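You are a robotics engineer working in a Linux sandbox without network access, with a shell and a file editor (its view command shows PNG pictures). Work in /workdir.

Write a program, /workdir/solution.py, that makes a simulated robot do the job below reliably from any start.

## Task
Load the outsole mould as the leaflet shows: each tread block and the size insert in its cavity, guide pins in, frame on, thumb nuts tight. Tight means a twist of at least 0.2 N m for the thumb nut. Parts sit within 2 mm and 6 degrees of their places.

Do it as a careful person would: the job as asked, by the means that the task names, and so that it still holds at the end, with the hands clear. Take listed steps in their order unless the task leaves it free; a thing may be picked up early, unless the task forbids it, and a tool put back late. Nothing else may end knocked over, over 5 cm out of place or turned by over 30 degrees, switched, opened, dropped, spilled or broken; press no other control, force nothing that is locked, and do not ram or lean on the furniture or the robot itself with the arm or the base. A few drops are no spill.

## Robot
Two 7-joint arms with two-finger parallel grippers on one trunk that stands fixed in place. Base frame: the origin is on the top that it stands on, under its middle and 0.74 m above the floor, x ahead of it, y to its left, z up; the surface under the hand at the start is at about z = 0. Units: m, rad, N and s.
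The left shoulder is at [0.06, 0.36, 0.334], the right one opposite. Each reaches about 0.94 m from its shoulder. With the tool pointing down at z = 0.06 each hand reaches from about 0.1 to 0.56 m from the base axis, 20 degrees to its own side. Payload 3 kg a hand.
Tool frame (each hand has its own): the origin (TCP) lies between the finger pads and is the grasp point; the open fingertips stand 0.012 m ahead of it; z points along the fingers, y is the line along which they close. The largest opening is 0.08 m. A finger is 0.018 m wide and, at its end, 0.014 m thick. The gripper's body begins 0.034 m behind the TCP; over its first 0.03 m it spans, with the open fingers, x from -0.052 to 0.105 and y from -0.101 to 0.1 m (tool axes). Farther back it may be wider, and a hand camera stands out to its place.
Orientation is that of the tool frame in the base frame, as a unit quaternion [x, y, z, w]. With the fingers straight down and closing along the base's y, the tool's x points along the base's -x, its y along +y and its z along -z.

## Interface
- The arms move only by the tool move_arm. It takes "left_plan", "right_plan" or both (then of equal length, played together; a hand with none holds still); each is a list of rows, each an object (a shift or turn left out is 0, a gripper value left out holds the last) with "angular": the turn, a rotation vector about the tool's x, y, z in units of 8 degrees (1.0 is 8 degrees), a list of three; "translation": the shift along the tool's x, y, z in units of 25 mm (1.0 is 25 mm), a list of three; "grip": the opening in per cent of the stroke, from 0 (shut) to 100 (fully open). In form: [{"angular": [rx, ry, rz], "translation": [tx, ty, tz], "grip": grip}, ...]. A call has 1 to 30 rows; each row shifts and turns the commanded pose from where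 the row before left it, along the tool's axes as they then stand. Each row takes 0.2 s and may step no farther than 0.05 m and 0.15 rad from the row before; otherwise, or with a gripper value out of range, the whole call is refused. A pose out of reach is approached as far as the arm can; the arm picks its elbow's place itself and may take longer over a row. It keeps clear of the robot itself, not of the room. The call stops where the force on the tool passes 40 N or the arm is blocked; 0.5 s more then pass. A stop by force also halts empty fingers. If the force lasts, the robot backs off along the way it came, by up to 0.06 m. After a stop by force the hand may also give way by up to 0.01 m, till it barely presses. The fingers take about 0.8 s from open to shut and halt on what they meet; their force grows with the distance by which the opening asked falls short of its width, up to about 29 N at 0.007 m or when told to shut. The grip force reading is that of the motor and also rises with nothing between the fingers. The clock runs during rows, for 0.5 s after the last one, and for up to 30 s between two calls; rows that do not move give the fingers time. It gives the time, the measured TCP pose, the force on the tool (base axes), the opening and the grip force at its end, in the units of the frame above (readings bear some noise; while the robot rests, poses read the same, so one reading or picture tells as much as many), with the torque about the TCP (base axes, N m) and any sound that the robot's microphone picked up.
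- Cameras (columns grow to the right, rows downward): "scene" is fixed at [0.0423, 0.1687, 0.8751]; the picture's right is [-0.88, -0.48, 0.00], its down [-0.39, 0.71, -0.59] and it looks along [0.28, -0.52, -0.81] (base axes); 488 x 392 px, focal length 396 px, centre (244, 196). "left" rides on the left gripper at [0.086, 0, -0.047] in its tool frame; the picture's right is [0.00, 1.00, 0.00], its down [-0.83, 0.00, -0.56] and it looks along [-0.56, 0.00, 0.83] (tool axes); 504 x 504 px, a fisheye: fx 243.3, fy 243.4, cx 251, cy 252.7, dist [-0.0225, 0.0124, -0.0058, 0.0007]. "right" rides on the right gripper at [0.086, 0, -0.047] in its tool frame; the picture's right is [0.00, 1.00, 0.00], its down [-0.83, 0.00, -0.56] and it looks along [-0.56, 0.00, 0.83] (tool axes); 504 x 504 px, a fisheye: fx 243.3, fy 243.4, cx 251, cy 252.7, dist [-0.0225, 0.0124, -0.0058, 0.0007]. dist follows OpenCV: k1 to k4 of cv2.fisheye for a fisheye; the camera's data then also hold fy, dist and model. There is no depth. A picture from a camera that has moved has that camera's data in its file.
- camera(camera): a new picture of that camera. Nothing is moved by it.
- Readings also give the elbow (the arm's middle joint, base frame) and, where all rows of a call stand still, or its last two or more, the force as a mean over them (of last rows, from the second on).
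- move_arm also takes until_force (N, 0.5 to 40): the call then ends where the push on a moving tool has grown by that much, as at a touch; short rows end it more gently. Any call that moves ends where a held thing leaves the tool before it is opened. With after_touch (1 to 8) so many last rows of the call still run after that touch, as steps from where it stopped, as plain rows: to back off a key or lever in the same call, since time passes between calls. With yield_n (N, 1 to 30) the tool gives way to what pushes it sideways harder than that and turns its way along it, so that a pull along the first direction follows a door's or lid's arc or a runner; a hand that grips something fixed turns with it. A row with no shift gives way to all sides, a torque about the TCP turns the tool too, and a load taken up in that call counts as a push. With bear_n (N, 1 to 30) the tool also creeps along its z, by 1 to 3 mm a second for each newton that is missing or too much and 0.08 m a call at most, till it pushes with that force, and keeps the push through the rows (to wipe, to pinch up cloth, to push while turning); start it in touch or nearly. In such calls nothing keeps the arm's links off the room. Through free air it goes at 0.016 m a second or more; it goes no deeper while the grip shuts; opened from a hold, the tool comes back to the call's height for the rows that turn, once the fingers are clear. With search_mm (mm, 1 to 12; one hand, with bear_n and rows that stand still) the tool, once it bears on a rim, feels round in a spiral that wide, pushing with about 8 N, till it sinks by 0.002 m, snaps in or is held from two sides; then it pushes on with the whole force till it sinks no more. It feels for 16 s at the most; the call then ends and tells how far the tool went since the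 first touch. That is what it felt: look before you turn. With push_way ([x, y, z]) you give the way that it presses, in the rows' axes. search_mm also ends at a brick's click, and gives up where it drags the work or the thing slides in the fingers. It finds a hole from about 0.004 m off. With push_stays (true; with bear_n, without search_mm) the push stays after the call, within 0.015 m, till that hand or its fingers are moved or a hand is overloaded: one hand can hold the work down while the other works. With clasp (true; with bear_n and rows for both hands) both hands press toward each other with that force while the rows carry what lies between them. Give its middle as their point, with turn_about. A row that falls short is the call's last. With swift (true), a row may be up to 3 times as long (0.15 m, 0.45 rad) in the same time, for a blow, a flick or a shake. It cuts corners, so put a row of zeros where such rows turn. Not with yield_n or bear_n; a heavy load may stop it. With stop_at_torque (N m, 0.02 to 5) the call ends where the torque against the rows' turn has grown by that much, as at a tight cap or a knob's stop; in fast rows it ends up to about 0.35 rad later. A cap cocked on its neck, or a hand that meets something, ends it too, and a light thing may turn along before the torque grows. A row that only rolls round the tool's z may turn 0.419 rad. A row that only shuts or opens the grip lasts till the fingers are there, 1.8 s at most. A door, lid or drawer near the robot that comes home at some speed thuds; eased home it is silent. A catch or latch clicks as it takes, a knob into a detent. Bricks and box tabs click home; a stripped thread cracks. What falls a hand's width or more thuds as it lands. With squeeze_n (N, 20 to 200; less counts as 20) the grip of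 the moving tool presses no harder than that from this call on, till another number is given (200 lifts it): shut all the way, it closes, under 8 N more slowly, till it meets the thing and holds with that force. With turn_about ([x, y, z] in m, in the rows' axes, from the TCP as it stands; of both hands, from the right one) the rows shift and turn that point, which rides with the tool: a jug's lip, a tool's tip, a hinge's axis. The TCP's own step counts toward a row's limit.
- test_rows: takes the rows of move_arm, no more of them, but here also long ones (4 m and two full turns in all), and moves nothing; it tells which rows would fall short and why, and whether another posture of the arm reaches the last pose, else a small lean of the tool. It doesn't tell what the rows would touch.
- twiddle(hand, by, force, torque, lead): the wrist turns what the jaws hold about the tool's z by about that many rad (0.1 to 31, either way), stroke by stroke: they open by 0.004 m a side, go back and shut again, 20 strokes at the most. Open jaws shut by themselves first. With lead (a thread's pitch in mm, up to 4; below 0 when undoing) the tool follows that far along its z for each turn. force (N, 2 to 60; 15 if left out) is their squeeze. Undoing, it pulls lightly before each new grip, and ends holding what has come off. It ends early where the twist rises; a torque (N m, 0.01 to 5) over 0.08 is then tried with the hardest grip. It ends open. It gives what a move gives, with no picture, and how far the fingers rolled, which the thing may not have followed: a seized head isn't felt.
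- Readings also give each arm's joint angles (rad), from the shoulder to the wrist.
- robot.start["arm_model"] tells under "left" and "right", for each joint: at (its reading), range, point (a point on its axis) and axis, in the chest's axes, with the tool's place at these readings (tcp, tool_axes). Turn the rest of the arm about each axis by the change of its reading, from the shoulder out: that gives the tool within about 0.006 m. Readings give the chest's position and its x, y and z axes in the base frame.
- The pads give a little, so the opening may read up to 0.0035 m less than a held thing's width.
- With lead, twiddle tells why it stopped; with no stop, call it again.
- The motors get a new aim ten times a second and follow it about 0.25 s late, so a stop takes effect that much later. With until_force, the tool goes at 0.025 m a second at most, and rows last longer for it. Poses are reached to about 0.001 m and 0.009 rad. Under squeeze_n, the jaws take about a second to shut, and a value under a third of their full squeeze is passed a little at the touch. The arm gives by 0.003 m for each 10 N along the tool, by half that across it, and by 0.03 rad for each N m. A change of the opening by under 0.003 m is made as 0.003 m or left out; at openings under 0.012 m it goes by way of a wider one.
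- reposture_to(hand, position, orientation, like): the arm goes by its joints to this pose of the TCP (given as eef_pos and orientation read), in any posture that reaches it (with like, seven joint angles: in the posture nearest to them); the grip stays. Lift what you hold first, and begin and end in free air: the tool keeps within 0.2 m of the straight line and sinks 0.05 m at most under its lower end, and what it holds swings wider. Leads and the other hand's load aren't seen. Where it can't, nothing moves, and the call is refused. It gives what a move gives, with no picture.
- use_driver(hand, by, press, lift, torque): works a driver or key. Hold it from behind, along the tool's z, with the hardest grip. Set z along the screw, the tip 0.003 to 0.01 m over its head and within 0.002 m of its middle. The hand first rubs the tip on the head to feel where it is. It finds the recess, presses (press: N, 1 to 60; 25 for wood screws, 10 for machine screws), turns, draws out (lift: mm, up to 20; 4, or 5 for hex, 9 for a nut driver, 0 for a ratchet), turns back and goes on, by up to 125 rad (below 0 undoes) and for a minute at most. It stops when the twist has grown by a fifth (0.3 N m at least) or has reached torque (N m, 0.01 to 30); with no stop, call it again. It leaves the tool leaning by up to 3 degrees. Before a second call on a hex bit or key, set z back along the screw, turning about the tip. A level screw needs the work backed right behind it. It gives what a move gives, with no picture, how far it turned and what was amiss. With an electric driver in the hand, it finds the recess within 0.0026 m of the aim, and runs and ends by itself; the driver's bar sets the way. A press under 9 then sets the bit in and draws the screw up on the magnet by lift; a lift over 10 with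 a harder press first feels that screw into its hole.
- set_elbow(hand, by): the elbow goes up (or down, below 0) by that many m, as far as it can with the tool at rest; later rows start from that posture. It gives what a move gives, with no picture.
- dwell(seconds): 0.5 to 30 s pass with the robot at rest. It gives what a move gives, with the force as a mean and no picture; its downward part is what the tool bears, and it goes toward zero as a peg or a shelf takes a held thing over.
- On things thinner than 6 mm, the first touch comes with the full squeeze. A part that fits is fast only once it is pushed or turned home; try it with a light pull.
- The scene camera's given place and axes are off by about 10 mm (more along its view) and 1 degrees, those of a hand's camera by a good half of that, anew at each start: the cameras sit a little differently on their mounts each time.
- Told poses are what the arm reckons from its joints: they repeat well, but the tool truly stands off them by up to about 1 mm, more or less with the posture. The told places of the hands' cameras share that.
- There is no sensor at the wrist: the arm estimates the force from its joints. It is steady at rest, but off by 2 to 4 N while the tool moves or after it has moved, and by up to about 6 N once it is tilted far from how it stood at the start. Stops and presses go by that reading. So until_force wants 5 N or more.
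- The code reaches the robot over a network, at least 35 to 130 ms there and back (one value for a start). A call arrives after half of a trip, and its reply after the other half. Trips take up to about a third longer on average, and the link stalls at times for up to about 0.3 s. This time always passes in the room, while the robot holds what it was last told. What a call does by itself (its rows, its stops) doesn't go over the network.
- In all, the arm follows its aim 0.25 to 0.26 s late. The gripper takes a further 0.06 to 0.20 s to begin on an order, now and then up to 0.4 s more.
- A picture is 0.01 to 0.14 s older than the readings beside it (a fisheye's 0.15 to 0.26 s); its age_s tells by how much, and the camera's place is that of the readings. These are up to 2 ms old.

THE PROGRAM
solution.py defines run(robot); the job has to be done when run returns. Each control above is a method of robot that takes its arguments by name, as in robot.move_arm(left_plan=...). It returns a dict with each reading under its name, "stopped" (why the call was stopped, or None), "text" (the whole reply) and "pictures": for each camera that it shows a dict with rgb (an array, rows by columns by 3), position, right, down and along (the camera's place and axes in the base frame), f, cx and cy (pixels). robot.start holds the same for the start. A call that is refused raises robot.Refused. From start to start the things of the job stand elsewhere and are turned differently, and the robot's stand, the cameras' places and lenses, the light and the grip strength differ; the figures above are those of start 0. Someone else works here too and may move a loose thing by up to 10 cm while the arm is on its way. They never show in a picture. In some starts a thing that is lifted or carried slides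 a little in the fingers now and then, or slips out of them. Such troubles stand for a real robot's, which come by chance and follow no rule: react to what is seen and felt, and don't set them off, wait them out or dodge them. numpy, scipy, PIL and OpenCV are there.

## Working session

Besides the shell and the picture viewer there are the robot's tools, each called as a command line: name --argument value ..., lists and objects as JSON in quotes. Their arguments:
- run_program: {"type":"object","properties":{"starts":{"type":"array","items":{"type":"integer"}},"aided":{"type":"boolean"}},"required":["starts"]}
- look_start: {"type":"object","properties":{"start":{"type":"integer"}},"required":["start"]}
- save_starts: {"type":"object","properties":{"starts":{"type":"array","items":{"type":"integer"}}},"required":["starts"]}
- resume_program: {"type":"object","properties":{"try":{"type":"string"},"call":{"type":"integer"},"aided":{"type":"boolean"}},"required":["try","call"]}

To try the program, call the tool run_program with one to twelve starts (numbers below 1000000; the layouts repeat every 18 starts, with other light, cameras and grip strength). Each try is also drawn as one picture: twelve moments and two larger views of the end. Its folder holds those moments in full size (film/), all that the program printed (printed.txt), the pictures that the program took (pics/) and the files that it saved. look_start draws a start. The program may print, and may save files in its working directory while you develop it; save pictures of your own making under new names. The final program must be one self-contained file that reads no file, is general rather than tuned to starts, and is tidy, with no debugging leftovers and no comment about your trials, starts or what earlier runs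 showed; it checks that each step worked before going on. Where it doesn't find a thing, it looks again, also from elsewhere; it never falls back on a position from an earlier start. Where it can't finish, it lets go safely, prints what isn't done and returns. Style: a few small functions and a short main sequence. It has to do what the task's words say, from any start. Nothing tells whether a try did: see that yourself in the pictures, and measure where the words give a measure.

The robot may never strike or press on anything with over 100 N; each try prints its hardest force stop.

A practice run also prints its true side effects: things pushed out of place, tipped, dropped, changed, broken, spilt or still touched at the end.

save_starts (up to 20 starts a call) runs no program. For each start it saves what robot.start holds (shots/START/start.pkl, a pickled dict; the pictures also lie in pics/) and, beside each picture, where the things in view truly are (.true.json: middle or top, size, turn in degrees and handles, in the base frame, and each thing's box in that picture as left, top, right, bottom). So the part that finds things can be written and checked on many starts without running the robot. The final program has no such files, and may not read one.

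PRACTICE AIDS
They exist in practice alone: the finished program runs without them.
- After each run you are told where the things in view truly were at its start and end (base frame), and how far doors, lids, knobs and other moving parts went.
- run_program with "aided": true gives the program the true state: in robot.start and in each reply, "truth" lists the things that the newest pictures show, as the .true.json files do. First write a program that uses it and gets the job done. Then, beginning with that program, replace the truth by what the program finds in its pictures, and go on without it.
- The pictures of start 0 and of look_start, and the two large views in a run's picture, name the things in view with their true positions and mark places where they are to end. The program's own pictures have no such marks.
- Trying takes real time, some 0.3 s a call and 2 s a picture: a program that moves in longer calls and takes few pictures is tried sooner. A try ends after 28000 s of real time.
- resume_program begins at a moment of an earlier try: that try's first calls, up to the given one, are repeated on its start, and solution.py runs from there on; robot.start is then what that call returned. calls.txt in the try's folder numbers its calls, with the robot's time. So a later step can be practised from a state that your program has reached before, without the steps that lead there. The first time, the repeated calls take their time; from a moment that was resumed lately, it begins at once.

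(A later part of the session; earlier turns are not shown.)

```bash
cd /workdir && wc -l src/*.py && cat src/a_geometry.py src/b_parts.py
```

```text
  178 src/a_geometry.py
  103 src/b_parts.py
  222 src/c_vision.py
  349 src/d_arms.py
  183 src/e_cell.py
  145 src/f_search.py
  224 src/g_handling.py
  197 src/h_moves.py
  112 src/i_frame.py
   14 src/y_debug.py
  108 src/z_main.py
 1835 total
"""Load the outsole mould: size insert and tread blocks, guide pins, frame, thumb nuts."""
import contextlib
import copy
import functools
import itertools
from typing import NamedTuple

import cv2
import numpy as np
from scipy.ndimage import binary_fill_holes, maximum_filter
from scipy.optimize import least_squares
from scipy.sparse.csgraph import dijkstra
from scipy.spatial.transform import Rotation

MM = 0.001
X, Y, Z = np.eye(3)


class Trouble(Exception):
    """A step did not work out."""


# ---------------------------------------------------------------- geometry

def dot(a, b):
    return np.einsum("...i,...i", a, b)


def unit(v):
    return v / np.sqrt(dot(v, v) + 1e-24)[..., None]


def spin(axis, angle):
    """The rotation matrices about a unit axis for angles in rad."""
    K = np.array([[0, -axis[2], axis[1]], [axis[2], 0, -axis[0]], [-axis[1], axis[0], 0]])
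    return np.eye(3) + np.multiply.outer(np.sin(angle), K) + np.multiply.outer(1 - np.cos(angle), K @ K)


def pose(R=np.eye(3), p=(0, 0, 0)):
    T = np.zeros(np.shape(R)[:-2] + (4, 4))
    T[..., :3, :3], T[..., :3, 3], T[..., 3, 3] = R, p, 1
    return T


def shift(x=0.0, y=0.0, z=0.0):
    return pose(p=(x, y, z))


def turn(axis, degrees):
    return pose(spin(axis, np.radians(degrees)))


def nudge(six):
    """The pose for a shift and a rotation vector."""
    return pose(Rotation.from_rotvec(six[3:]).as_matrix(), six[:3])


def as_six(T):
    return np.append(T[:3, 3], Rotation.from_matrix(T[:3, :3]).as_rotvec())


def inv(T):
    return np.linalg.inv(T)


def apply(T, points):
    return points @ T[:3, :3].T + T[:3, 3]


def rotated(R, v):
    return (R @ v[..., None])[..., 0]


def apart(A, B):
    """Distance (m) and angle (degrees) between two poses."""
    six = as_six(inv(A) @ B)
    return np.linalg.norm(six[:3]), np.degrees(np.linalg.norm(six[3:]))


def heading(T):
    return np.degrees(np.arctan2(T[1, 0], T[0, 0]))


def slant(T):
    return np.degrees(np.arccos(np.clip(T[2, 2], -1, 1)))


def circle(radius, centre=(0, 0), corners=24):
    a = np.linspace(0, 2 * np.pi, corners, endpoint=False)
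    return np.column_stack([np.cos(a), np.sin(a)]) * radius + centre


def oblong(length, width, centre=(0, 0), bevel=0.0):
    x, y = length / 2, width / 2
    half = [(x, bevel - y), (x, y - bevel), (x - bevel, y), (bevel - x, y)] if bevel else [(x, -y), (x, y)]
    return np.vstack([half, np.negative(half)]) + centre


def side_normals(outline):
    side = unit(np.roll(outline, -1, 0) - outline)
    return np.column_stack([side[:, 1], -side[:, 0]])


def inset(outline, by):
    after = side_normals(outline)
    before = np.roll(after, 1, 0)
    return outline - by * (before + after) / (1 + dot(before, after))[:, None]


def crosses(pieces, starts, ends):
    """Which of the segments pass through one of the convex pieces (outward normals and their offsets)."""
    hit = np.zeros(len(starts), bool)
    for normals, offsets in pieces:
        rate = (ends - starts) @ normals.T + 1e-12
        at = (offsets - starts @ normals.T) / rate
        hit |= np.where(rate < 0, at, 0).max(1).clip(0) < np.where(rate > 0, at, 1).min(1).clip(None, 1)
    return hit


def piece_gaps(pieces, balls):
    """For each convex piece, how far the balls (x, y, z, radius) keep from it at least."""
    return np.array([((balls[:, :3] @ normals.T - offsets).max(1) - balls[:, 3]).min() for normals, offsets in pieces])


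def raised(outline, z):
    return np.pad(outline, ((0, 0), (0, 1)), constant_values=z)


def layers(outline, low, high, foot=(0, 0), crown=(0, 0)):
    """The rings of an upright convex piece, with chamfers (width, height) at its foot and crown."""
    profile = [(foot[0], low), (0, low + foot[1]), (0, high - crown[1]), (crown[0], high)]
    return np.array([raised(inset(outline, by), z) for by, z in dict.fromkeys(profile)])


class Solid:
    """Convex pieces (stacks of rings) and rims (outline, height, facing), in mm, with points along their edges."""

    def __init__(self, stacks, rims=(), spacing=1.5):
        self.pieces, self.boxes, edges = [], [], []
        for rings in stacks:
            onward = np.roll(rings, -1, 1)
            sides = unit(np.cross((onward - rings)[:-1], np.diff(rings, axis=0)))
            faces = np.concatenate([[0 * rings[0] - Z], sides, [0 * rings[0] + Z]])
            edges += zip(*(a.reshape(-1, 3) for a in (rings, onward, faces[:-1], faces[1:])))
            edges += zip(*(a.reshape(-1, 3) for a in (rings[:-1], rings[1:], sides, np.roll(sides, 1, 1))))
            low, high = rings.min((0, 1)) * MM, rings.max((0, 1)) * MM
            self.pieces.append((np.vstack([*sides, Z, -Z]), np.append(dot(sides, rings[:-1]) * MM, [high[2], -low[2]])))
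            self.boxes.append((shift(*(low + high) / 2), (high - low) / 2))
        for outline, z, facing in rims:
            ring = raised(outline, z)
            edges += [(a, b, facing * Z, facing * Z) for a, b in zip(ring, np.roll(ring, -1, 0))]
        samples = []
        for a, b, face, other in edges:
            count = max(1, int(np.linalg.norm(b - a) / spacing) - 1)
            samples += [((a + (b - a) * (i + 1) / (count + 1)) * MM, unit(b - a), face, other) for i in range(count)]
        self.points, self.ways, self.face, self.other = np.array(samples).transpose(1, 0, 2)
        self.bend = dot(self.face, self.other)
        self.corners = np.vstack([rings.reshape(-1, 3) for rings in stacks]) * MM
        self.centre = (self.corners.min(0) + self.corners.max(0)) / 2

    def placed(self, T):
        """The convex pieces at a pose."""
        return [(normals @ T[:3, :3].T, offsets + normals @ T[:3, :3].T @ T[:3, 3]) for normals, offsets in self.pieces]

    def lowest(self, T):
        return apply(T, self.corners)[:, 2].min()

    def edges(self, eye):
        """Points on the edges that show from an eye point, and how plainly (outline 1, crease less)."""
        sight = unit(eye - self.points)
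        front, back = dot(self.face, sight) > 0, dot(self.other, sight) > 0
        rim, crease = front & (self.bend > 0.9999), front & back & (self.bend < 0.75)
        keep = np.flatnonzero((front != back) | crease | rim)
        points, sight = self.points[keep], sight[keep]
        hidden = crosses(self.pieces, points + sight * 0.4 * MM + 1e-5 * (self.face + self.other)[keep], points + sight)
        backed = crosses(self.pieces, points - sight * 0.4 * MM + 1e-5 * (self.face + self.other)[keep], points - sight)
        weight = np.where(rim[keep] | ~(backed | crease[keep]), 1.0, 0.2)
        return points[~hidden], self.ways[keep][~hidden], weight[~hidden]


# ---------------------------------------------------------------- the parts and the workplace
# The mould's frame lies on the table under its middle: x runs from heel to toe, y away from the robot.

CAVITIES = {  # in the leaflet's order: step, colour, outline (mm)
    "size insert": (2, "brass", [(-41.4, -20.4), (-18.6, -20.4), (-18.7, 8.2), (-24.9, 14.3), (-41.4, 14.4)]),
    "far heel block": (2, "orange", [(-93.3, -2.4), (-87.8, 33.3), (-107.5, 31.5), (-122.7, 19.1), (-128.0, 1.3)]),
    "far breast block": (2, "black", [(-90.2, -2.1), (-55.2, 4.3), (-48.0, 28.7), (-84.8, 33.3)]),
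    "near heel block": (2, "black", [(-122.7, -20.1), (-107.5, -32.5), (-86.0, -34.3), (-93.3, -5.4), (-128.0, -1.7)]),
    "near breast block": (2, "grey", [(-82.8, -34.5), (-49.8, -33.5), (-55.3, 1.2), (-90.2, -5.2)]),
    "far waist block": (3, "orange", [(-4.8, -3.1), (32.2, 7.0), (24.9, 40.0), (-10.3, 28.9)]),
    "far ball block": (3, "black", [(35.3, 7.1), (61.8, -2.0), (70.2, 46.5), (45.3, 46.5), (27.7, 40.9)]),
    "near waist block": (3, "black", [(-12.1, -37.8), (25.7, -45.2), (32.2, 3.9), (-4.7, -6.2)]),
    "near ball block": (3, "grey", [(28.7, -45.7), (45.0, -47.5), (67.4, -42.8), (61.7, -5.1), (35.3, 4.0)]),
    "far front block": (4, "grey", [(64.9, -2.1), (99.6, 4.2), (96.6, 39.8), (73.2, 46.1)]),
    "near front block": (4, "black", [(70.3, -41.9), (102.4, -30.0), (99.8, 1.2), (64.7, -5.3)]),
    "toe block": (4, "orange", [(105.3, -28.1), (120.8, -16.0), (128.4, 4.2), (122.7, 23.0), (99.8, 38.0)]),
}
PLATE_TOP = 20 * MM
PIN_HOLES, STUDS = [(-130, 51), (135, -50)], [(-5, 56), (-45, -56)]
PLATE = oblong(310, 140, bevel=4)
OPENING = np.array([
    (-131, 0.1), (-124.8, -21.5), (-108.2, -35), (-85.2, -36.4), (-47.5, -35.9), (-13.3, -40.1), (46.1, -49.7),
    (68.8, -45.1), (104.3, -32), (122.8, -17.7), (130.9, 4.5), (124.8, 24.7), (98.8, 41.7), (72.3, 48.9), (45.2, 49.1),
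    (-12, 31), (-46.4, 31), (-86.2, 36), (-108.5, 33.9), (-124.8, 20.7)])
MOULD = Solid([layers(PLATE, 0, 20)], [(np.array(c[2]), 20, 1) for c in CAVITIES.values()]
              + [(circle(5.4, hole, 16), 20, 1) for hole in PIN_HOLES], spacing=3)
FRAME = Solid([layers(oblong(310, 140, bevel=6), 0, 8)], [(OPENING, 8, 1)]
              + [(circle(radius, hole, 16), 8, 1) for radius, holes in ((5.65, PIN_HOLES), (5.05, STUDS)) for hole in holes],
              spacing=3)

FRAME_BULK = Solid([layers(np.array([b, a, (a[0], side), (b[0], side)]), 0, 8)
                    for a, b in zip(OPENING, np.roll(OPENING, -1, 0)) for side in [70 * np.sign(a[0] - b[0])]]
                   + [layers(oblong(25, 140, (x, 0)), 0, 8) for x in (-142.5, 142.5)], spacing=1000)
PIN_STANDS = [(-292, 223, 4), (292, 223, 4)]
FITTINGS = Solid([layers(circle(4.5, stud, 8), 20, 37) for stud in STUDS]
                 + [layers(oblong(112, 36, (x, 223)), 0, 22) for x in (-256, 256)]
                 + [layers(oblong(13, 140, (x, 166)), 0, 12) for x in (-90, 90)],
                 [(circle(5.5, stand[:2], 12), 22, 1) for stand in PIN_STANDS], spacing=3)
LEAFLET = Solid([np.array([raised(oblong(420, 193), 0), raised(oblong(420, 4, (0, 50)), 265)])], spacing=5)
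NEIGHBOURS = Solid([layers(np.array([(b, c), (b, d), (a, d), (a, c)]), -100, height) for a, b, c, d, height in (
    (408, 460, -24, 114, 165), (398, 462, -182, -84, 26), (405, 458, -170, -100, 80), (470, 800, -150, 250, 140),
    (560, 1100, 240, 470, 270), (-440, -390, -72, 100, 42), (-434, -396, 60, 100, 74), (-470, -378, 135, 220, 50),
    (-800, -460, -100, 250, 110), (-1100, -520, 240, 470, 270), (-2000, 2000, 455, 1000, 2000))], spacing=1000)

DOWN = turn(Y, 180)
MAST = [(turn(Z, yaw), (0.047, 0.0195, 0.08)) for yaw in (0, 45, 90, 135)] + [
    (shift(-0.04, 0, 0.09), (0.105, 0.026, 0.012)), (shift(-0.008, 0, 0.1) @ turn(Y, -13) @ shift(z=0.45), (0.024, 0.02, 0.45))]
TABLE, CLUTTER = (shift(z=-0.5), (2, 2, 0.5)), (shift(z=-0.45), (2, 2, 0.5))
STROKE, SPREAD, LIFT, TOUCH = 0.08, 0.01, 0.025, 11
BODY_MARGIN, MAST_MARGIN = 0.036, 0.006
FINGERTIPS = raised(oblong(0.018, 0.028), 0.012)
GAMMA, DARK, FAINT = 1.6, 0.02, 0.1


class Part:
    """A loose thing: its shape, its place in the mould and where it was last seen.

    It is gripped by the section `handle`, with the fingertips above the height `floor` (all in mm)."""

    def __init__(self, name, colour, solid, place, handle, floor, bulk=None):
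        self.name, self.colour, self.solid, self.bulk = name, colour, solid, bulk or solid
        self.place, self.handle, self.floor = shift(*np.multiply(place, MM)), handle * MM, floor * MM
        self.round = len(handle) > 12
        self.core = max(solid.boxes, key=lambda box: box[1].prod())[0][:3, 3]
        self.top = solid.corners[:, 2].max()
        self.turnovers = [np.eye(4)]
        self.pose, self.last, self.done, self.stuck = None, None, False, False

    @property
    def middle(self):
        return self.last if self.pose is None else apply(self.pose, self.solid.centre)

    def lose(self, near=None):
        """Forget the part's pose but for a hint of where to look."""
        self.last = self.middle if near is None else near
        self.pose, self.done = None, False


def cavity_part(name, colour, outline):
    middle = np.mean(outline, 0)
    body, lug = inset(outline - middle, 0.4), oblong(16, 10, bevel=2)
    if colour == "brass":
        return Part(name, colour, Solid([layers(body, 0, 16, (1, 2))]), (*middle, 14), body, 8)
    return Part(name, colour, Solid([layers(body, 0, 10, (2, 3.6)), layers(lug, 10, 20)]), (*middle, 14), lug, 11)


def guide_pin(name, hole):
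    shaft = circle(5, corners=16)
    pin = Part(name, "steel", Solid([layers(shaft, 0, 45, (1.5, 3.5), (1.5, 3.5))]), (*hole, 3.5), shaft, 24)
    pin.core = 35 * MM * Z
    pin.turnovers.append(shift(z=pin.top) @ DOWN)
    return pin


def thumb_nut(name, stud):
    bore, disc = circle(4.3, corners=12), circle(13.5)
    solid = Solid([layers(circle(8), 0, 7), layers(circle(13.1), 7, 18)], [(bore, 18, 1), (bore, 0, -1)])
    return Part(name, "brass", solid, (*stud, 28), disc, 7)


LOOKOUTS = [(-0.3, 0.26), (-0.26, -0.06), (0, -0.12), (0, 0.13), (0.25, -0.06), (0.3, 0.26)]
```

```bash
cd /workdir && cat src/d_arms.py src/e_cell.py
```

```text
# ---------------------------------------------------------------- arms

def beads(a, b, radius, count):
    return [np.append(p, radius) for p in np.linspace(a, b, count)]


HAND_BALLS = np.array(
    beads([-0.01, -0.091, -0.045], [-0.01, 0.091, -0.045], 0.011, 13)
    + beads([0.01, -0.091, -0.045], [0.01, 0.091, -0.045], 0.011, 13)
    + beads([0, -0.08, -0.065], [0, 0.08, -0.065], 0.023, 7) + beads([0, -0.08, -0.092], [0, 0.08, -0.092], 0.023, 7)
    + [[-0.041, y, z, 0.013] for y in (-0.009, 0.009) for z in (-0.055, -0.078)]
    + [[0.092, 0, -0.06, 0.024], [0.055, 0, -0.085, 0.012], [0, 0, -0.125, 0.045], [0, 0, -0.16, 0.046]])


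def finger_balls(gap):
    tips = [[x, s * (gap / 2 + y), z, 0.004] for s in (-1, 1) for x in (-0.005, 0.005) for y in (0.004, 0.01)
            for z in (0.008, 0)]
    return np.array(tips + [[0, s * (gap / 2 + 0.014), -0.02, 0.012] for s in (-1, 1)])


def hand_balls(T, gap):
    balls = np.vstack([finger_balls(gap), HAND_BALLS])
    return np.column_stack([apply(T, balls[:, :3]), balls[:, 3]])


def hand_screen(gap):
    """The hand's body and fingers as they block its camera's sight."""
    fingers = [layers(oblong(21, width, (0, s * (gap / MM / 2 + width / 2 - 0.5))), low, high) for s in (-1, 1)
               for width, low, high in ((17, -12, 13), (30, -40, -6))]
    return Solid(fingers + [layers(oblong(50, 210), -120, -31)], spacing=1000)


def solve_turn(axis, v, a, value, branch):
    """The turn of v about an axis that makes its product with a equal a value, and whether there is one."""
    along = dot(v, axis) * dot(a, axis)
    cos, sin = dot(a, v) - along, dot(a, np.cross(axis, v))
    ratio = (value - along) / np.hypot(cos, sin)
    return np.arctan2(sin, cos) + branch * np.arccos(ratio.clip(-1, 1)), abs(ratio) <= 1


def angle_about(axis, v, w):
    return np.arctan2(dot(axis, np.cross(v, w)), dot(v, w) - dot(v, axis) * dot(w, axis))


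class Chain:
    """An arm's kinematics and its bulk as balls."""

    def __init__(self, model, chest):
        self.at = np.array(model["at"])
        self.low, self.high = np.array(model["range"]).T
        self.least = np.maximum(self.low, [-9, -9, -2.0, 0.57, -1.65, 0.02, -9])
        self.most = np.minimum(self.high, [9, 9, 2.0, 9, 1.65, 9, 9])
        self.point = apply(chest, np.array(model["point"]))
        self.axis = unit(np.array(model["axis"]) @ chest[:3, :3].T)
        self.tool = chest @ pose(Rotation.from_matrix(np.transpose(model["tool_axes"])).as_matrix(), model["tcp"])
        self.foot = self.point[0] * [1, 1, 0]
        self.side = np.sign(self.foot[1])
        links = self.link_balls()
        self.balls = np.vstack(links)
        self.link = np.concatenate([[i] * len(balls) for i, balls in enumerate(links)])

    def link_balls(self):
        foot, (shoulder, bend, elbow, wrist) = self.foot, self.point[[1, 2, 3, 5]]
        a2, a4, a6 = -self.side * self.axis[[1, 3, 5]]
        upper, fore = unit(bend - shoulder), self.axis[4] * np.sign(self.axis[4] @ (wrist - elbow))
        neck, top = apply(self.tool, np.array([[0, 0, -0.207], [0, 0, -0.247]]))
        return [[[*foot + 0.03 * Z, 0.078], [*foot + 0.09 * Z, 0.066], [*foot + 0.03 * Z - 0.08 * X, 0.085]],
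                beads(foot + 0.15 * Z, foot + 0.21 * Z, 0.058, 2)
                + beads(shoulder - 0.04 * a2 - 0.06 * Z, shoulder - 0.072 * a2, 0.058, 2),
                beads(shoulder + 0.072 * a2, shoulder + 0.04 * a2 + 0.06 * upper, 0.058, 2)
                + beads(shoulder, shoulder + 0.19 * upper, 0.058, 4),
                beads(shoulder + 0.25 * upper, elbow + 0.055 * a4, 0.058, 2),
                beads(elbow - 0.055 * a4, wrist - 0.31 * fore, 0.058, 2),
                beads(wrist - 0.26 * fore, wrist - 0.21 * fore, 0.056, 2) + [[*wrist + 0.07 * a6, 0.055]]
                + beads(wrist - 0.15 * fore + 0.05 * a6, wrist - 0.06 * fore + 0.08 * a6, 0.04, 3),
                beads(wrist, neck, 0.05, 3) + [[*top, 0.045]],
                np.column_stack([apply(self.tool, HAND_BALLS[:, :3]), HAND_BALLS[:, 3]])]

    def joint(self, i, by):
        R = spin(self.axis[i], by)
        return pose(R, self.point[i] - R @ self.point[i])

    def frames(self, q):
        q = np.atleast_2d(q)
        T = [np.tile(np.eye(4), (len(q), 1, 1))]
        for i in range(7):
            T.append(T[-1] @ self.joint(i, q[:, i] - self.at[i]))
        return np.stack(T, 1)

    def forward(self, q):
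        return self.frames(q)[:, 7] @ self.tool

    def centres(self, q):
        T = self.frames(q)[:, self.link]
        return rotated(T[..., :3, :3], self.balls[:, :3]) + T[..., :3, 3]

    def postures(self, T, count=110):
        """Joint angles that put the tool at T, with the elbow and the wrist bent the usual way."""
        last, shoulder_branch = np.tile(np.linspace(self.low[6], self.high[6], count), 2), np.repeat([-1, 1], count)
        a, (shoulder, elbow, wrist) = self.axis, self.point[[1, 3, 5]]
        d = np.zeros((7, len(last)))
        d[6] = last - self.at[6]
        G = T @ inv(self.tool) @ self.joint(6, -d[6])
        R, upper, fore = G[:, :3, :3], shoulder - elbow, wrist - elbow
        v = rotated(R.transpose(0, 2, 1), shoulder - R @ wrist - G[:, :3, 3])
        d[3], spans = solve_turn(a[3], fore, upper, (upper @ upper + fore @ fore - dot(v, v)) / 2, -1)
        w = spin(a[3], -d[3]) @ upper - fore
        d[5], bends = solve_turn(a[5], v, a[4], w @ a[4], -self.side)
        d[4] = angle_about(a[4], rotated(spin(a[5], d[5]), v), w)
        R = R @ (spin(a[3], d[3]) @ spin(a[4], d[4]) @ spin(a[5], d[5])).transpose(0, 2, 1)
        d[1], _ = solve_turn(a[1], a[2], a[0], R @ a[2] @ a[0], shoulder_branch)
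        d[0] = angle_about(a[0], spin(a[1], d[1]) @ a[2], R @ a[2])
        d[2] = angle_about(a[2], a[1], (spin(a[0], d[0]) @ spin(a[1], d[1])).transpose(0, 2, 1) @ R @ a[1])
        q = self.low + (d.T + self.at - self.low) % (2 * np.pi)
        return q[spans & bends & (self.spare(q) > 0.03)]

    def spare(self, q):
        return np.minimum(q - self.least, self.most - q).min(-1)

    def strain(self, q):
        """How awkward postures are."""
        return 0.15 * (q[:, 2] ** 2 + q[:, 4] ** 2) + 0.03 / self.spare(q) + 0.1 / (q[:, 3] - 0.5)


def ball_gap(centres, radii, others, other_radii):
    squares = dot(centres, centres)[:, :, None] + dot(others, others)[:, None] - 2 * centres @ others.transpose(0, 2, 1)
    return (np.sqrt(abs(squares)) - radii[:, None] - other_radii).min((1, 2))


def box_gap(centres, radii, boxes):
    """The least distance of each set of balls from the boxes (pose, half sizes)."""
    back, half = inv(np.array([T for T, _ in boxes])), np.array([h for _, h in boxes])
    x, y, z = (abs(centres @ back[:, i, :3].T + back[:, i, 3]) - half[:, i] for i in range(3))
    outside = np.sqrt(np.maximum(x, 0) ** 2 + np.maximum(y, 0) ** 2 + np.maximum(z, 0) ** 2)
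    return (np.where(outside > 0, outside, np.maximum(np.maximum(x, y), z)) - radii[:, None]).min((1, 2))


def rows_between(start, end, step, least=1):
    """Rows that take the tool straight from one pose to another."""
    six = as_six(inv(start) @ end)
    roll = abs(six[:5]).max() < 1e-9
    six[:5] *= not roll
    count = int(np.ceil(max(np.linalg.norm(six[:3]) / step, np.linalg.norm(six[3:]) / (0.3 if roll else 0.14), least)))
    return [{"angular": (six[3:] / count / np.radians(8)).tolist(),
             "translation": (six[:3] / count @ nudge(six * i / count)[:3, :3] / 0.025).tolist()} for i in range(count)]


class Load(NamedTuple):
    """What a hand holds: the part, the way it was meant to be held and its pose in the tool's frame."""
    part: Part
    hold: tuple
    pose: np.ndarray


class Arm:
    """One arm with its gripper and camera.

    `aim` is the commanded pose, `hover` the pose from which it went down, `shunned` poses at which it failed."""

    def __init__(self, cell, name):
        start = cell.robot.start
        self.cell, self.name = cell, name
        self.chain = Chain(start["arm_model"][name], pose(np.transpose(start["chest axes"]), start["chest position"]))
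        self.aim = self.tool
        self.mount = np.eye(4)
        self.lens = inv(self.chain.tool) @ View(start["pictures"][name]).told
        self.load, self.hover, self.shunned, self.known = None, None, [], {}
        q = self.chain.postures(pose(p=self.chain.foot) @ turn(Z, self.chain.side * 35) @ shift(0.36, 0, 0.36) @ DOWN)
        self.rest = q[self.chain.strain(q).argmin()]

    def reading(self, key):
        return np.array(self.cell.readings[f"{self.name}_{key}"])

    @property
    def tool(self):
        return pose(Rotation.from_quat(self.reading("orientation")).as_matrix(), self.reading("eef_pos"))

    @property
    def joints(self):
        return self.reading("joint angles")

    @property
    def gap(self):
        return float(self.reading("finger_gap"))

    @property
    def other(self):
        return next(arm for arm in self.cell.arms if arm is not self)

    def look(self):
        picture = self.cell.robot.camera(camera=self.name)["pictures"][self.name]
        view = View(picture, self.mount)
        view.tool = view.told @ inv(self.lens)
        view.screens = hand_screen(self.gap).placed(view.tool)
        return view

    def move(self, *targets, step=0.04, rest=0, gap=None, **stops):
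        """Go straight through the poses; tells whether one of the stops asked for ended the move."""
        rows = [row for a, b in zip((self.aim, *targets), targets) for row in rows_between(a, b, step)] + [{}] * rest
        if gap is not None:
            rows[0]["grip"] = 100 * gap / STROKE
        self.aim = targets[-1]
        return any(self.cell.call("move_arm", **{f"{self.name}_plan": rows[i:i + 30]}, **stops) for i in range(0, len(rows), 30))

    def feel(self, T, beyond=0.0, step=0.002):
        """Go down gently to a pose, or that much beyond it; gives how far above the pose the tool halts."""
        if self.move(shift(z=-beyond) @ T, step=step, until_force=TOUCH):
            self.aim = shift(z=self.tool[2, 3] - T[2, 3]) @ T
        return self.tool[2, 3] - T[2, 3]

    def grip(self, gap):
        self.load = None
        self.cell.call("move_arm", **{f"{self.name}_plan": [{"grip": 100 * gap / STROKE}]})
        return self.gap

    def withdraw(self):
        """Leave the things on the table by the way that the tool came."""
        if self.hover is not None and np.linalg.norm(self.hover[:3, 3] - self.aim[:3, 3]) > 0.005:
            up = shift(z=min(LIFT, self.hover[2, 3] - self.aim[2, 3])) @ self.aim
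            self.move(up, pose(self.aim[:3, :3], self.hover[:3, 3]))
        self.hover = None

    def body_gap(self, q, beside):
        """How far postures keep from the robot's own body and from the other arm in the posture `beside`."""
        chain, twin = self.chain, self.other.chain
        centres, radii = chain.centres(q), chain.balls[:, 3]
        near, far, big = chain.link <= 2, chain.link >= 5, radii > 0.02
        own = ball_gap(centres[:, far], radii[far], centres[:, near], radii[near])
        both = ball_gap(centres[:, big], radii[big], twin.centres(beside)[:, big], radii[big])
        mast = box_gap(centres[:, ~near], radii[~near] + 0.015 * (chain.link[~near] < 7), MAST)
        return np.minimum(np.minimum(own, both - 0.005) - BODY_MARGIN, mast - MAST_MARGIN)

    def room_gap(self, q, boxes):
        outer = self.chain.link >= 3
        return box_gap(self.chain.centres(q)[:, outer], self.chain.balls[outer, 3], boxes)

    def choices(self, T, beside):
        """The postures that put the tool at T clear of everything, and their costs."""
        key = T.round(6).tobytes() + beside.tobytes()
            q = self.chain.postures(T)
            q = q[::1 + len(q) // 16]
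            gap = np.minimum(self.body_gap(q, beside), self.room_gap(q, self.cell.boxes()) - 0.003) if len(q) else np.zeros(0)
            failures = sum(np.all(np.less(apart(T, failed), (0.012, 12))) for failed in self.shunned)
            self.known[key] = q[gap > 0], self.chain.strain(q[gap > 0]) + 0.004 / (gap[gap > 0] + 0.002) + 2 * failures

    def postures_for(self, poses, beside=None):
        """The cost of the best way to reach the poses in turn and its joint angles at each of them."""
        paths, cost = [], 0
        for T, other in zip(poses, itertools.repeat(self.other.rest) if beside is None else beside):
            q, here = self.choices(T, other)
            if not len(q):
                return np.inf, None
            if paths:
                jump = abs(paths[-1][:, None] - q).max(-1)
                nearest = jump.argmin(1)
                here, q = np.where(jump.min(1) < 0.6, here[nearest] + jump.min(1), np.inf), q[nearest]
            paths.append(q)
            cost = cost + here
            if not np.isfinite(cost).any():
                return np.inf, None
        best = np.argmin(cost + 0.03 * abs(paths[0] - self.joints).sum(1))
        return cost[best] / len(poses), np.array(paths)[:, best]

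    def posture_for(self, poses):
        cost, path = self.postures_for(poses)
        return cost, None if path is None else path[0]

    def leeway(self, q, boxes):
        """For each posture the gaps to the robot, from the arm to the room, and from fingers and load to the room."""
        small, T = finger_balls(self.gap), self.chain.forward(q)
        if self.load:
            small = np.vstack([small, np.pad(apply(self.load.pose, self.load.part.solid.corners[::3]), ((0, 0), (0, 1)))])
        centres = rotated(T[:, None, :3, :3], small[:, :3]) + T[:, None, :3, 3]
        return np.column_stack([self.body_gap(q, self.other.joints), self.room_gap(q, boxes),
                                box_gap(centres, small[:, 3], boxes)])

    def passable(self, a, b, boxes):
        q = np.linspace(a, b, int(abs(b - a).max() / 0.04) + 3)
        tcp = self.chain.forward(q)[:, :3, 3]
        stray = np.linalg.norm(tcp - np.linspace(tcp[0], tcp[-1], len(q)), axis=1).max()
        if stray > 0.17 or tcp[:, 2].min() < min(tcp[0, 2], tcp[-1, 2]) - 0.035:
            return False
        gaps = self.leeway(q, boxes)
        share = np.linspace(0, 1, len(q))[:, None]
        run = 0.04 * abs(b - a).max()
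        wanted = np.minimum(np.minimum(gaps[0] + run * share, gaps[-1] + run * (1 - share)) - 0.003, [0.0, 0.025, 0.012])
        return bool((gaps >= wanted).all())

    def route(self, goal, spread):
        """Postures to pass through on the way to a goal posture, or None."""
        start, boxes = self.joints, self.cell.boxes() + [CLUTTER]
        if spread < 0.5 and self.passable(start, goal, boxes):
            return [goal]
        rng, nodes = self.cell.rng, [self.rest]
        for share, rise in itertools.product((0, 0.3, 0.5, 0.7, 1), (0.07, 0.14, 0.24)):
            between = start + share * (goal - start)
            q = self.chain.postures(shift(z=rise) @ self.chain.forward(between)[0])
            nodes += list(q[np.argsort(abs(q - between).sum(1))[:1]])
        nodes = np.array(nodes)
        nodes = np.vstack([nodes, nodes[rng.integers(len(nodes), size=120)] + rng.normal(0, spread, (120, 7))])
        nodes = nodes[(self.chain.spare(nodes) > 0.06) & (self.leeway(nodes, boxes) > [0.01, 0.035, 0.025]).all(1)]
        nodes = np.vstack([start, goal, nodes])
        length = np.linalg.norm((nodes[:, None] - nodes) * [1, 1, 0.8, 0.8, 0.5, 0.5, 0.3], axis=-1) + 0.6
        length[0, 1] = np.inf
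        checked = set()
        while len(checked) < 400:
            before = dijkstra(length, indices=0, return_predecessors=True)[1]
            if before[1] < 0:
                break
            way = [1]
            while way[0]:
                way.insert(0, before[way[0]])
            for i, j in zip(way, way[1:]):
                if (i, j) not in checked and not self.passable(nodes[i], nodes[j], boxes):
                    length[i, j] = np.inf
                checked.add((i, j))
            if np.isfinite(length[way[:-1], way[1:]]).all():
                return list(nodes[way[1:]])
        return None

    def travel(self, goal):
        """Go by the joints to a posture, clear of everything known."""
        self.withdraw()
        for spread in (0.3, 0.4, 0.6, 0.8):
            way = [] if abs(self.joints - goal).max() < 0.02 else self.route(goal, spread)
            if way is not None and all(self.swing(q) for q in way):
                return
        self.shunned.append(self.chain.forward(goal)[0])
        raise Trouble(f"the {self.name} arm finds no way")

    def approach(self, goal):
        """Travel to a posture from which the tool is to go down."""
        self.travel(goal)
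        self.hover = self.aim

    def swing(self, q):
        T = self.chain.forward(q)[0]
        try:
            self.cell.call("reposture_to", hand=self.name, position=T[:3, 3].tolist(), like=q.tolist(),
                           orientation=Rotation.from_matrix(T[:3, :3]).as_quat().tolist())
        except self.cell.robot.Refused:
            return False
        arrived = apart(self.tool, T)[0] < 0.004
        self.aim = T if arrived else self.tool
        return arrived


# ---------------------------------------------------------------- the workplace as the robot knows it

class Cell:
    """The robot, its latest readings and where things were last seen."""

    def __init__(self, robot):
        self.robot, self.readings = robot, dict(robot.start)
        self.rng = np.random.default_rng(0)
        self.arms = [Arm(self, name) for name in ("left", "right")]
        self.active = self.arms[1]
        self.feet = np.vstack([arm.chain.balls[arm.chain.link == 0] for arm in self.arms])
        self.mould = self.leaflet = None
        self.fillings = [cavity_part(name, colour, outline) for name, (_, colour, outline) in CAVITIES.items()]
        self.pins = [guide_pin(f"{end} guide pin", hole) for end, hole in zip(("heel", "toe"), PIN_HOLES)]
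        self.frame = Part("frame", "blue", FRAME, (0, 0, 20), PLATE, 0, FRAME_BULK)
        self.nuts = [thumb_nut(f"{side} thumb nut", stud) for side, stud in zip(("far", "near"), STUDS)]
        self.parts = self.fillings + self.pins + [self.frame] + self.nuts

    def call(self, control, **arguments):
        """Use a control; tells whether a stop that was asked for ended it. Any other stop is trouble."""
        reply = getattr(self.robot, control)(**arguments)
        self.readings.update(reply)
        stopped = reply["stopped"] or ""
        trouble = stopped if "asked" not in stopped else ""
        for arm in self.arms:
            arm.known.clear()
            if f"{arm.name} hand out of reach" in reply["text"]:
                arm.shunned.append(arm.aim)
                arm.aim, trouble = arm.tool, f"the {arm.name} arm falls short"
            if stopped and (f"{arm.name}_plan" in arguments or arguments.get("hand") == arm.name):
                arm.aim = arm.tool
            if arm.load and (arm.gap < 3 * MM or f"({arm.name} hand): the held thing left" in stopped):
                arm.load.part.lose(arm.tool[:3, 3])
                arm.load, trouble = None, f"it slipped out of the {arm.name} hand"
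                print('   SLIP at', (apply(inv(self.mould), arm.tool[:3, 3]) * 1000).round(), 'call', REC.n)  #DBG
        if trouble:
            raise Trouble(trouble)
        return bool(stopped)

    def boxes(self):
        """What the arms have to keep clear of."""
        if self.mould is None:
            return [(shift(z=-0.3), (2, 2, 0.5)), (shift(1.0, 0, 0), (0.42, 2, 0.27))]
        leaflet, half = (self.mould @ shift(y=0.352), 0.27) if self.leaflet is None else (self.leaflet, 0.214)
        board = leaflet @ shift(y=-0.099) @ turn(X, -28) @ shift(0, 0.065, 0.15), (half, 0.065, 0.155)
        return [TABLE, board] + [(self.mould @ T, half) for T, half in NEIGHBOURS.boxes]

    def pieces(self, but=None):
        """The low things on the table as convex pieces, leaving out one part or solid."""
        things = [(MOULD, self.mould), (FITTINGS, self.mould)] + [(p.bulk, p.pose) for p in self.parts if p is not but]
        return [piece for solid, T in things if T is not None and solid is not but for piece in solid.placed(T)]

    def clearance(self, T, gap, part):
        """How far a hand at T with that gap between its fingers keeps from everything but the part."""
        balls = hand_balls(T, gap)
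        centres, radii = balls[None, :, :3], balls[:, 3]
        room = min(box_gap(centres, radii, self.boxes() + MAST)[0] - 2 * MM,
                   ball_gap(centres, radii, self.feet[None, :, :3], self.feet[:, 3])[0] - BODY_MARGIN + 2 * MM)
        return min(room, piece_gaps(self.pieces(part), balls).min()) if room > 0 else room

    def in_workplace(self, point):
        u, v, _ = apply(inv(self.mould), point)
        return (abs(u) < 0.5 and -0.28 < v and box_gap(point[None, None], np.zeros(1), MAST)[0] > 0
                and (np.linalg.norm(self.feet[:, :3] - point, axis=1) > self.feet[:, 3] + 0.01).all())

    def on_mould(self, part):
        return part.middle is not None and bool((abs(apply(inv(self.mould), part.middle)[:2]) < (0.16, 0.075)).all())

    def kin(self, colour):
        return [part for part in self.parts if part.colour == colour and not part.done]

    def use(self, arm):
        """Make room for an arm by sending the other to its rest."""
        if abs(arm.other.joints - arm.other.rest).max() > 0.3:
            arm.other.travel(arm.other.rest)
        self.active = arm

    def peek(self, point, distance, arms=None, yaws=range(0, 360, 30), tilts=(19, 0, 35), aslant=19):
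        """Take a picture of a point from the handiest pose at that distance."""
        options = []
        for arm, yaw, tilt in itertools.product(arms or self.arms, yaws, tilts):
            T = turn(Z, yaw) @ turn(Y, tilt) @ DOWN
            sight = apply(turn(Y, -aslant), Z)
            T[:3, 3] = point - T[:3, :3] @ (arm.lens[:3, 3] + distance * sight)
            cost, q = arm.posture_for([T])
            if np.isfinite(cost) and arm.leeway(q, self.boxes())[0, 2] > 0.02:
                cost += 0.1 * abs(q - arm.joints).sum() + 0.01 * abs(tilt - tilts[0]) + (arm is not self.active)
                options.append((cost, arm, q))
        for _, arm, q in sorted(options, key=lambda option: option[0])[:3]:
            with contextlib.suppress(Trouble):
                self.use(arm)
                arm.travel(q)
                return arm.look()
        return None


def spot_pattern(view, feature, drawing, yaws):
    """The pose on the mould's top level at which a drawing (outlines and their values) best fits a picture's feature."""
    size = 3 * MM
    flat, seen, grid = rectify(view, view.rgb, np.append(view.eye[:2], PLATE_TOP), 0.5, size)
    tone = np.log(flat.clip(0) + 12) @ np.float32(feature)
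    tone = cv2.GaussianBlur(np.where(seen, tone - np.median(tone[seen]), 0), (0, 0), 1)
    places = []
    for yaw in yaws:
        pattern = np.zeros((121, 121), np.float32)
        for outline, value in drawing:
            corners = outline @ turn(Z, yaw)[:2, :2].T * MM / size + 60
            cv2.fillPoly(pattern, [np.round(corners * 16).astype(np.int32)], value, shift=4)
        plate = abs(pattern)
        match, mean, square = (cv2.matchTemplate(t, k / plate.sum(), cv2.TM_CCORR) for t, k in (
            (tone, pattern - plate * pattern.sum() / plate.sum()), (tone, plate), (tone ** 2, plate)))
        match /= np.sqrt((square - mean ** 2).clip(0) + 0.02)
        row, column = np.unravel_index(match.argmax(), match.shape)
        places.append((match.max(), shift(*grid[row + 60, column + 60, :2]) @ turn(Z, yaw)))
    return max(places, key=lambda place: place[0])[1]


def spot_mould(view, yaws):
    """The mould's pose in one picture, by the pattern of its dark cavities, and how well it fits."""
    T = spot_pattern(view, (1 / 3,) * 3, [(PLATE, 1)] + [(c[2], -1) for c in CAVITIES.values()], yaws)
    sight = (view.eye - T[:3, 3]) / view.eye[2]
    fits = [fit(MOULD, shift(*sight * rise) @ T, [view], (8, 8, 8, 1, 1, 2), (5, 4, 3, 2, 1.5))
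            for rise in np.array([0, -5, 5, -10, 10, -15, 15]) * MM]
    return max(fits, key=lambda f: f[1])


def spot_frame(views):
    """The frame's pose, by its blue rails in the first of the views, and how well it fits them all."""
    T = spot_pattern(views[0], (-1, 0, 1), [(oblong(330, 160), -1), (PLATE, 1), (OPENING, -1)], range(0, 360, 3))
    sight = (views[0].eye - T[:3, 3]) / views[0].eye[2]
    for slack, leans in (((5, 5, 2, 1, 0.5, 2), [(0, 0)]), ((5, 5, 5, 4, 2, 2), itertools.product((0, 8, -8, 16, -16), (0, 6, -6)))):
        fits = [fit(FRAME, shift(*sight * (z - 12) * MM + 12 * MM * Z) @ T @ turn(X, roll) @ turn(Y, pitch), views, slack, (6, 4, 3, 2, 1.5))
                for roll, pitch in leans for z in (0, 12, 24, 36)]
        best = max(fits, key=lambda f: f[1])
        if best[1] > 0.7:
            break
    return best


def level(T, z=0.0):
    return shift(T[0, 3], T[1, 3], z) @ turn(Z, heading(T))


def find_mould(cell):
    for arm in cell.arms:
        arm.move(shift(-0.06, 0, max(0.36 - arm.aim[2, 3], 0)) @ arm.aim)
    for y in (-0.2, 0.2, -0.45, 0.0, 0.45):
        view = cell.peek(np.array([0.28, y, 0]), 0.4)
        T, share = spot_mould(view, range(0, 360, 4)) if view else (None, 0)
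        if share > 0.5:
            cell.mould = level(T)
            return
    raise Trouble("the mould is not to be seen")


def calibrate(cell, arm):
    """Work out how the arm's camera truly sits, from pictures of the mould taken from several sides."""
    corners = raised(oblong(0.2, 0.1), PLATE_TOP)
    seen, x = [], np.zeros(9)

    def mould(x):
        return cell.mould @ nudge([x[6], x[7], 0, 0, 0, x[8]])

    def misses(x):
        return np.concatenate([(apply(told @ nudge(x[:6]), local) - apply(mould(x), corners)).ravel()
                               for told, local in seen] + [0.03 * x])

    for yaw, distance, along in ((0, 0.24, -0.08), (90, 0.19, 0.12), (180, 0.19, -0.08), (-90, 0.19, 0.12)):
        points = (apply(cell.mould, np.array([-u * arm.chain.side, 0, PLATE_TOP])) for u in (along, 0.0, 0.1))
        view = next(filter(None, (cell.peek(p, distance, [arm], (yaw, yaw - 30, yaw + 30)) for p in points)), None)
        T, share = spot_mould(view, heading(cell.mould) + np.array([-2, 0, 2])) if view else (None, 0)
        print('   view', yaw, round(share, 2))  #DBG
        if share > 0.5:
            seen.append((view.told, apply(inv(view.pose) @ T, corners)))
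            x = least_squares(misses, x, x_scale=0.01).x
            arm.mount = nudge(x[:6])
    if len(seen) < 2:
        raise Trouble(f"the {arm.name} camera does not see the mould")
    print(arm.name, len(seen), 'mount', (x * 1000).round(1), 'rms', (misses(x).std() * 1000).round(2))  #DBG
    cell.mould = mould(x)
    print('mould', cell.mould[:2, 3] * 1000, heading(cell.mould))  #DBG
```

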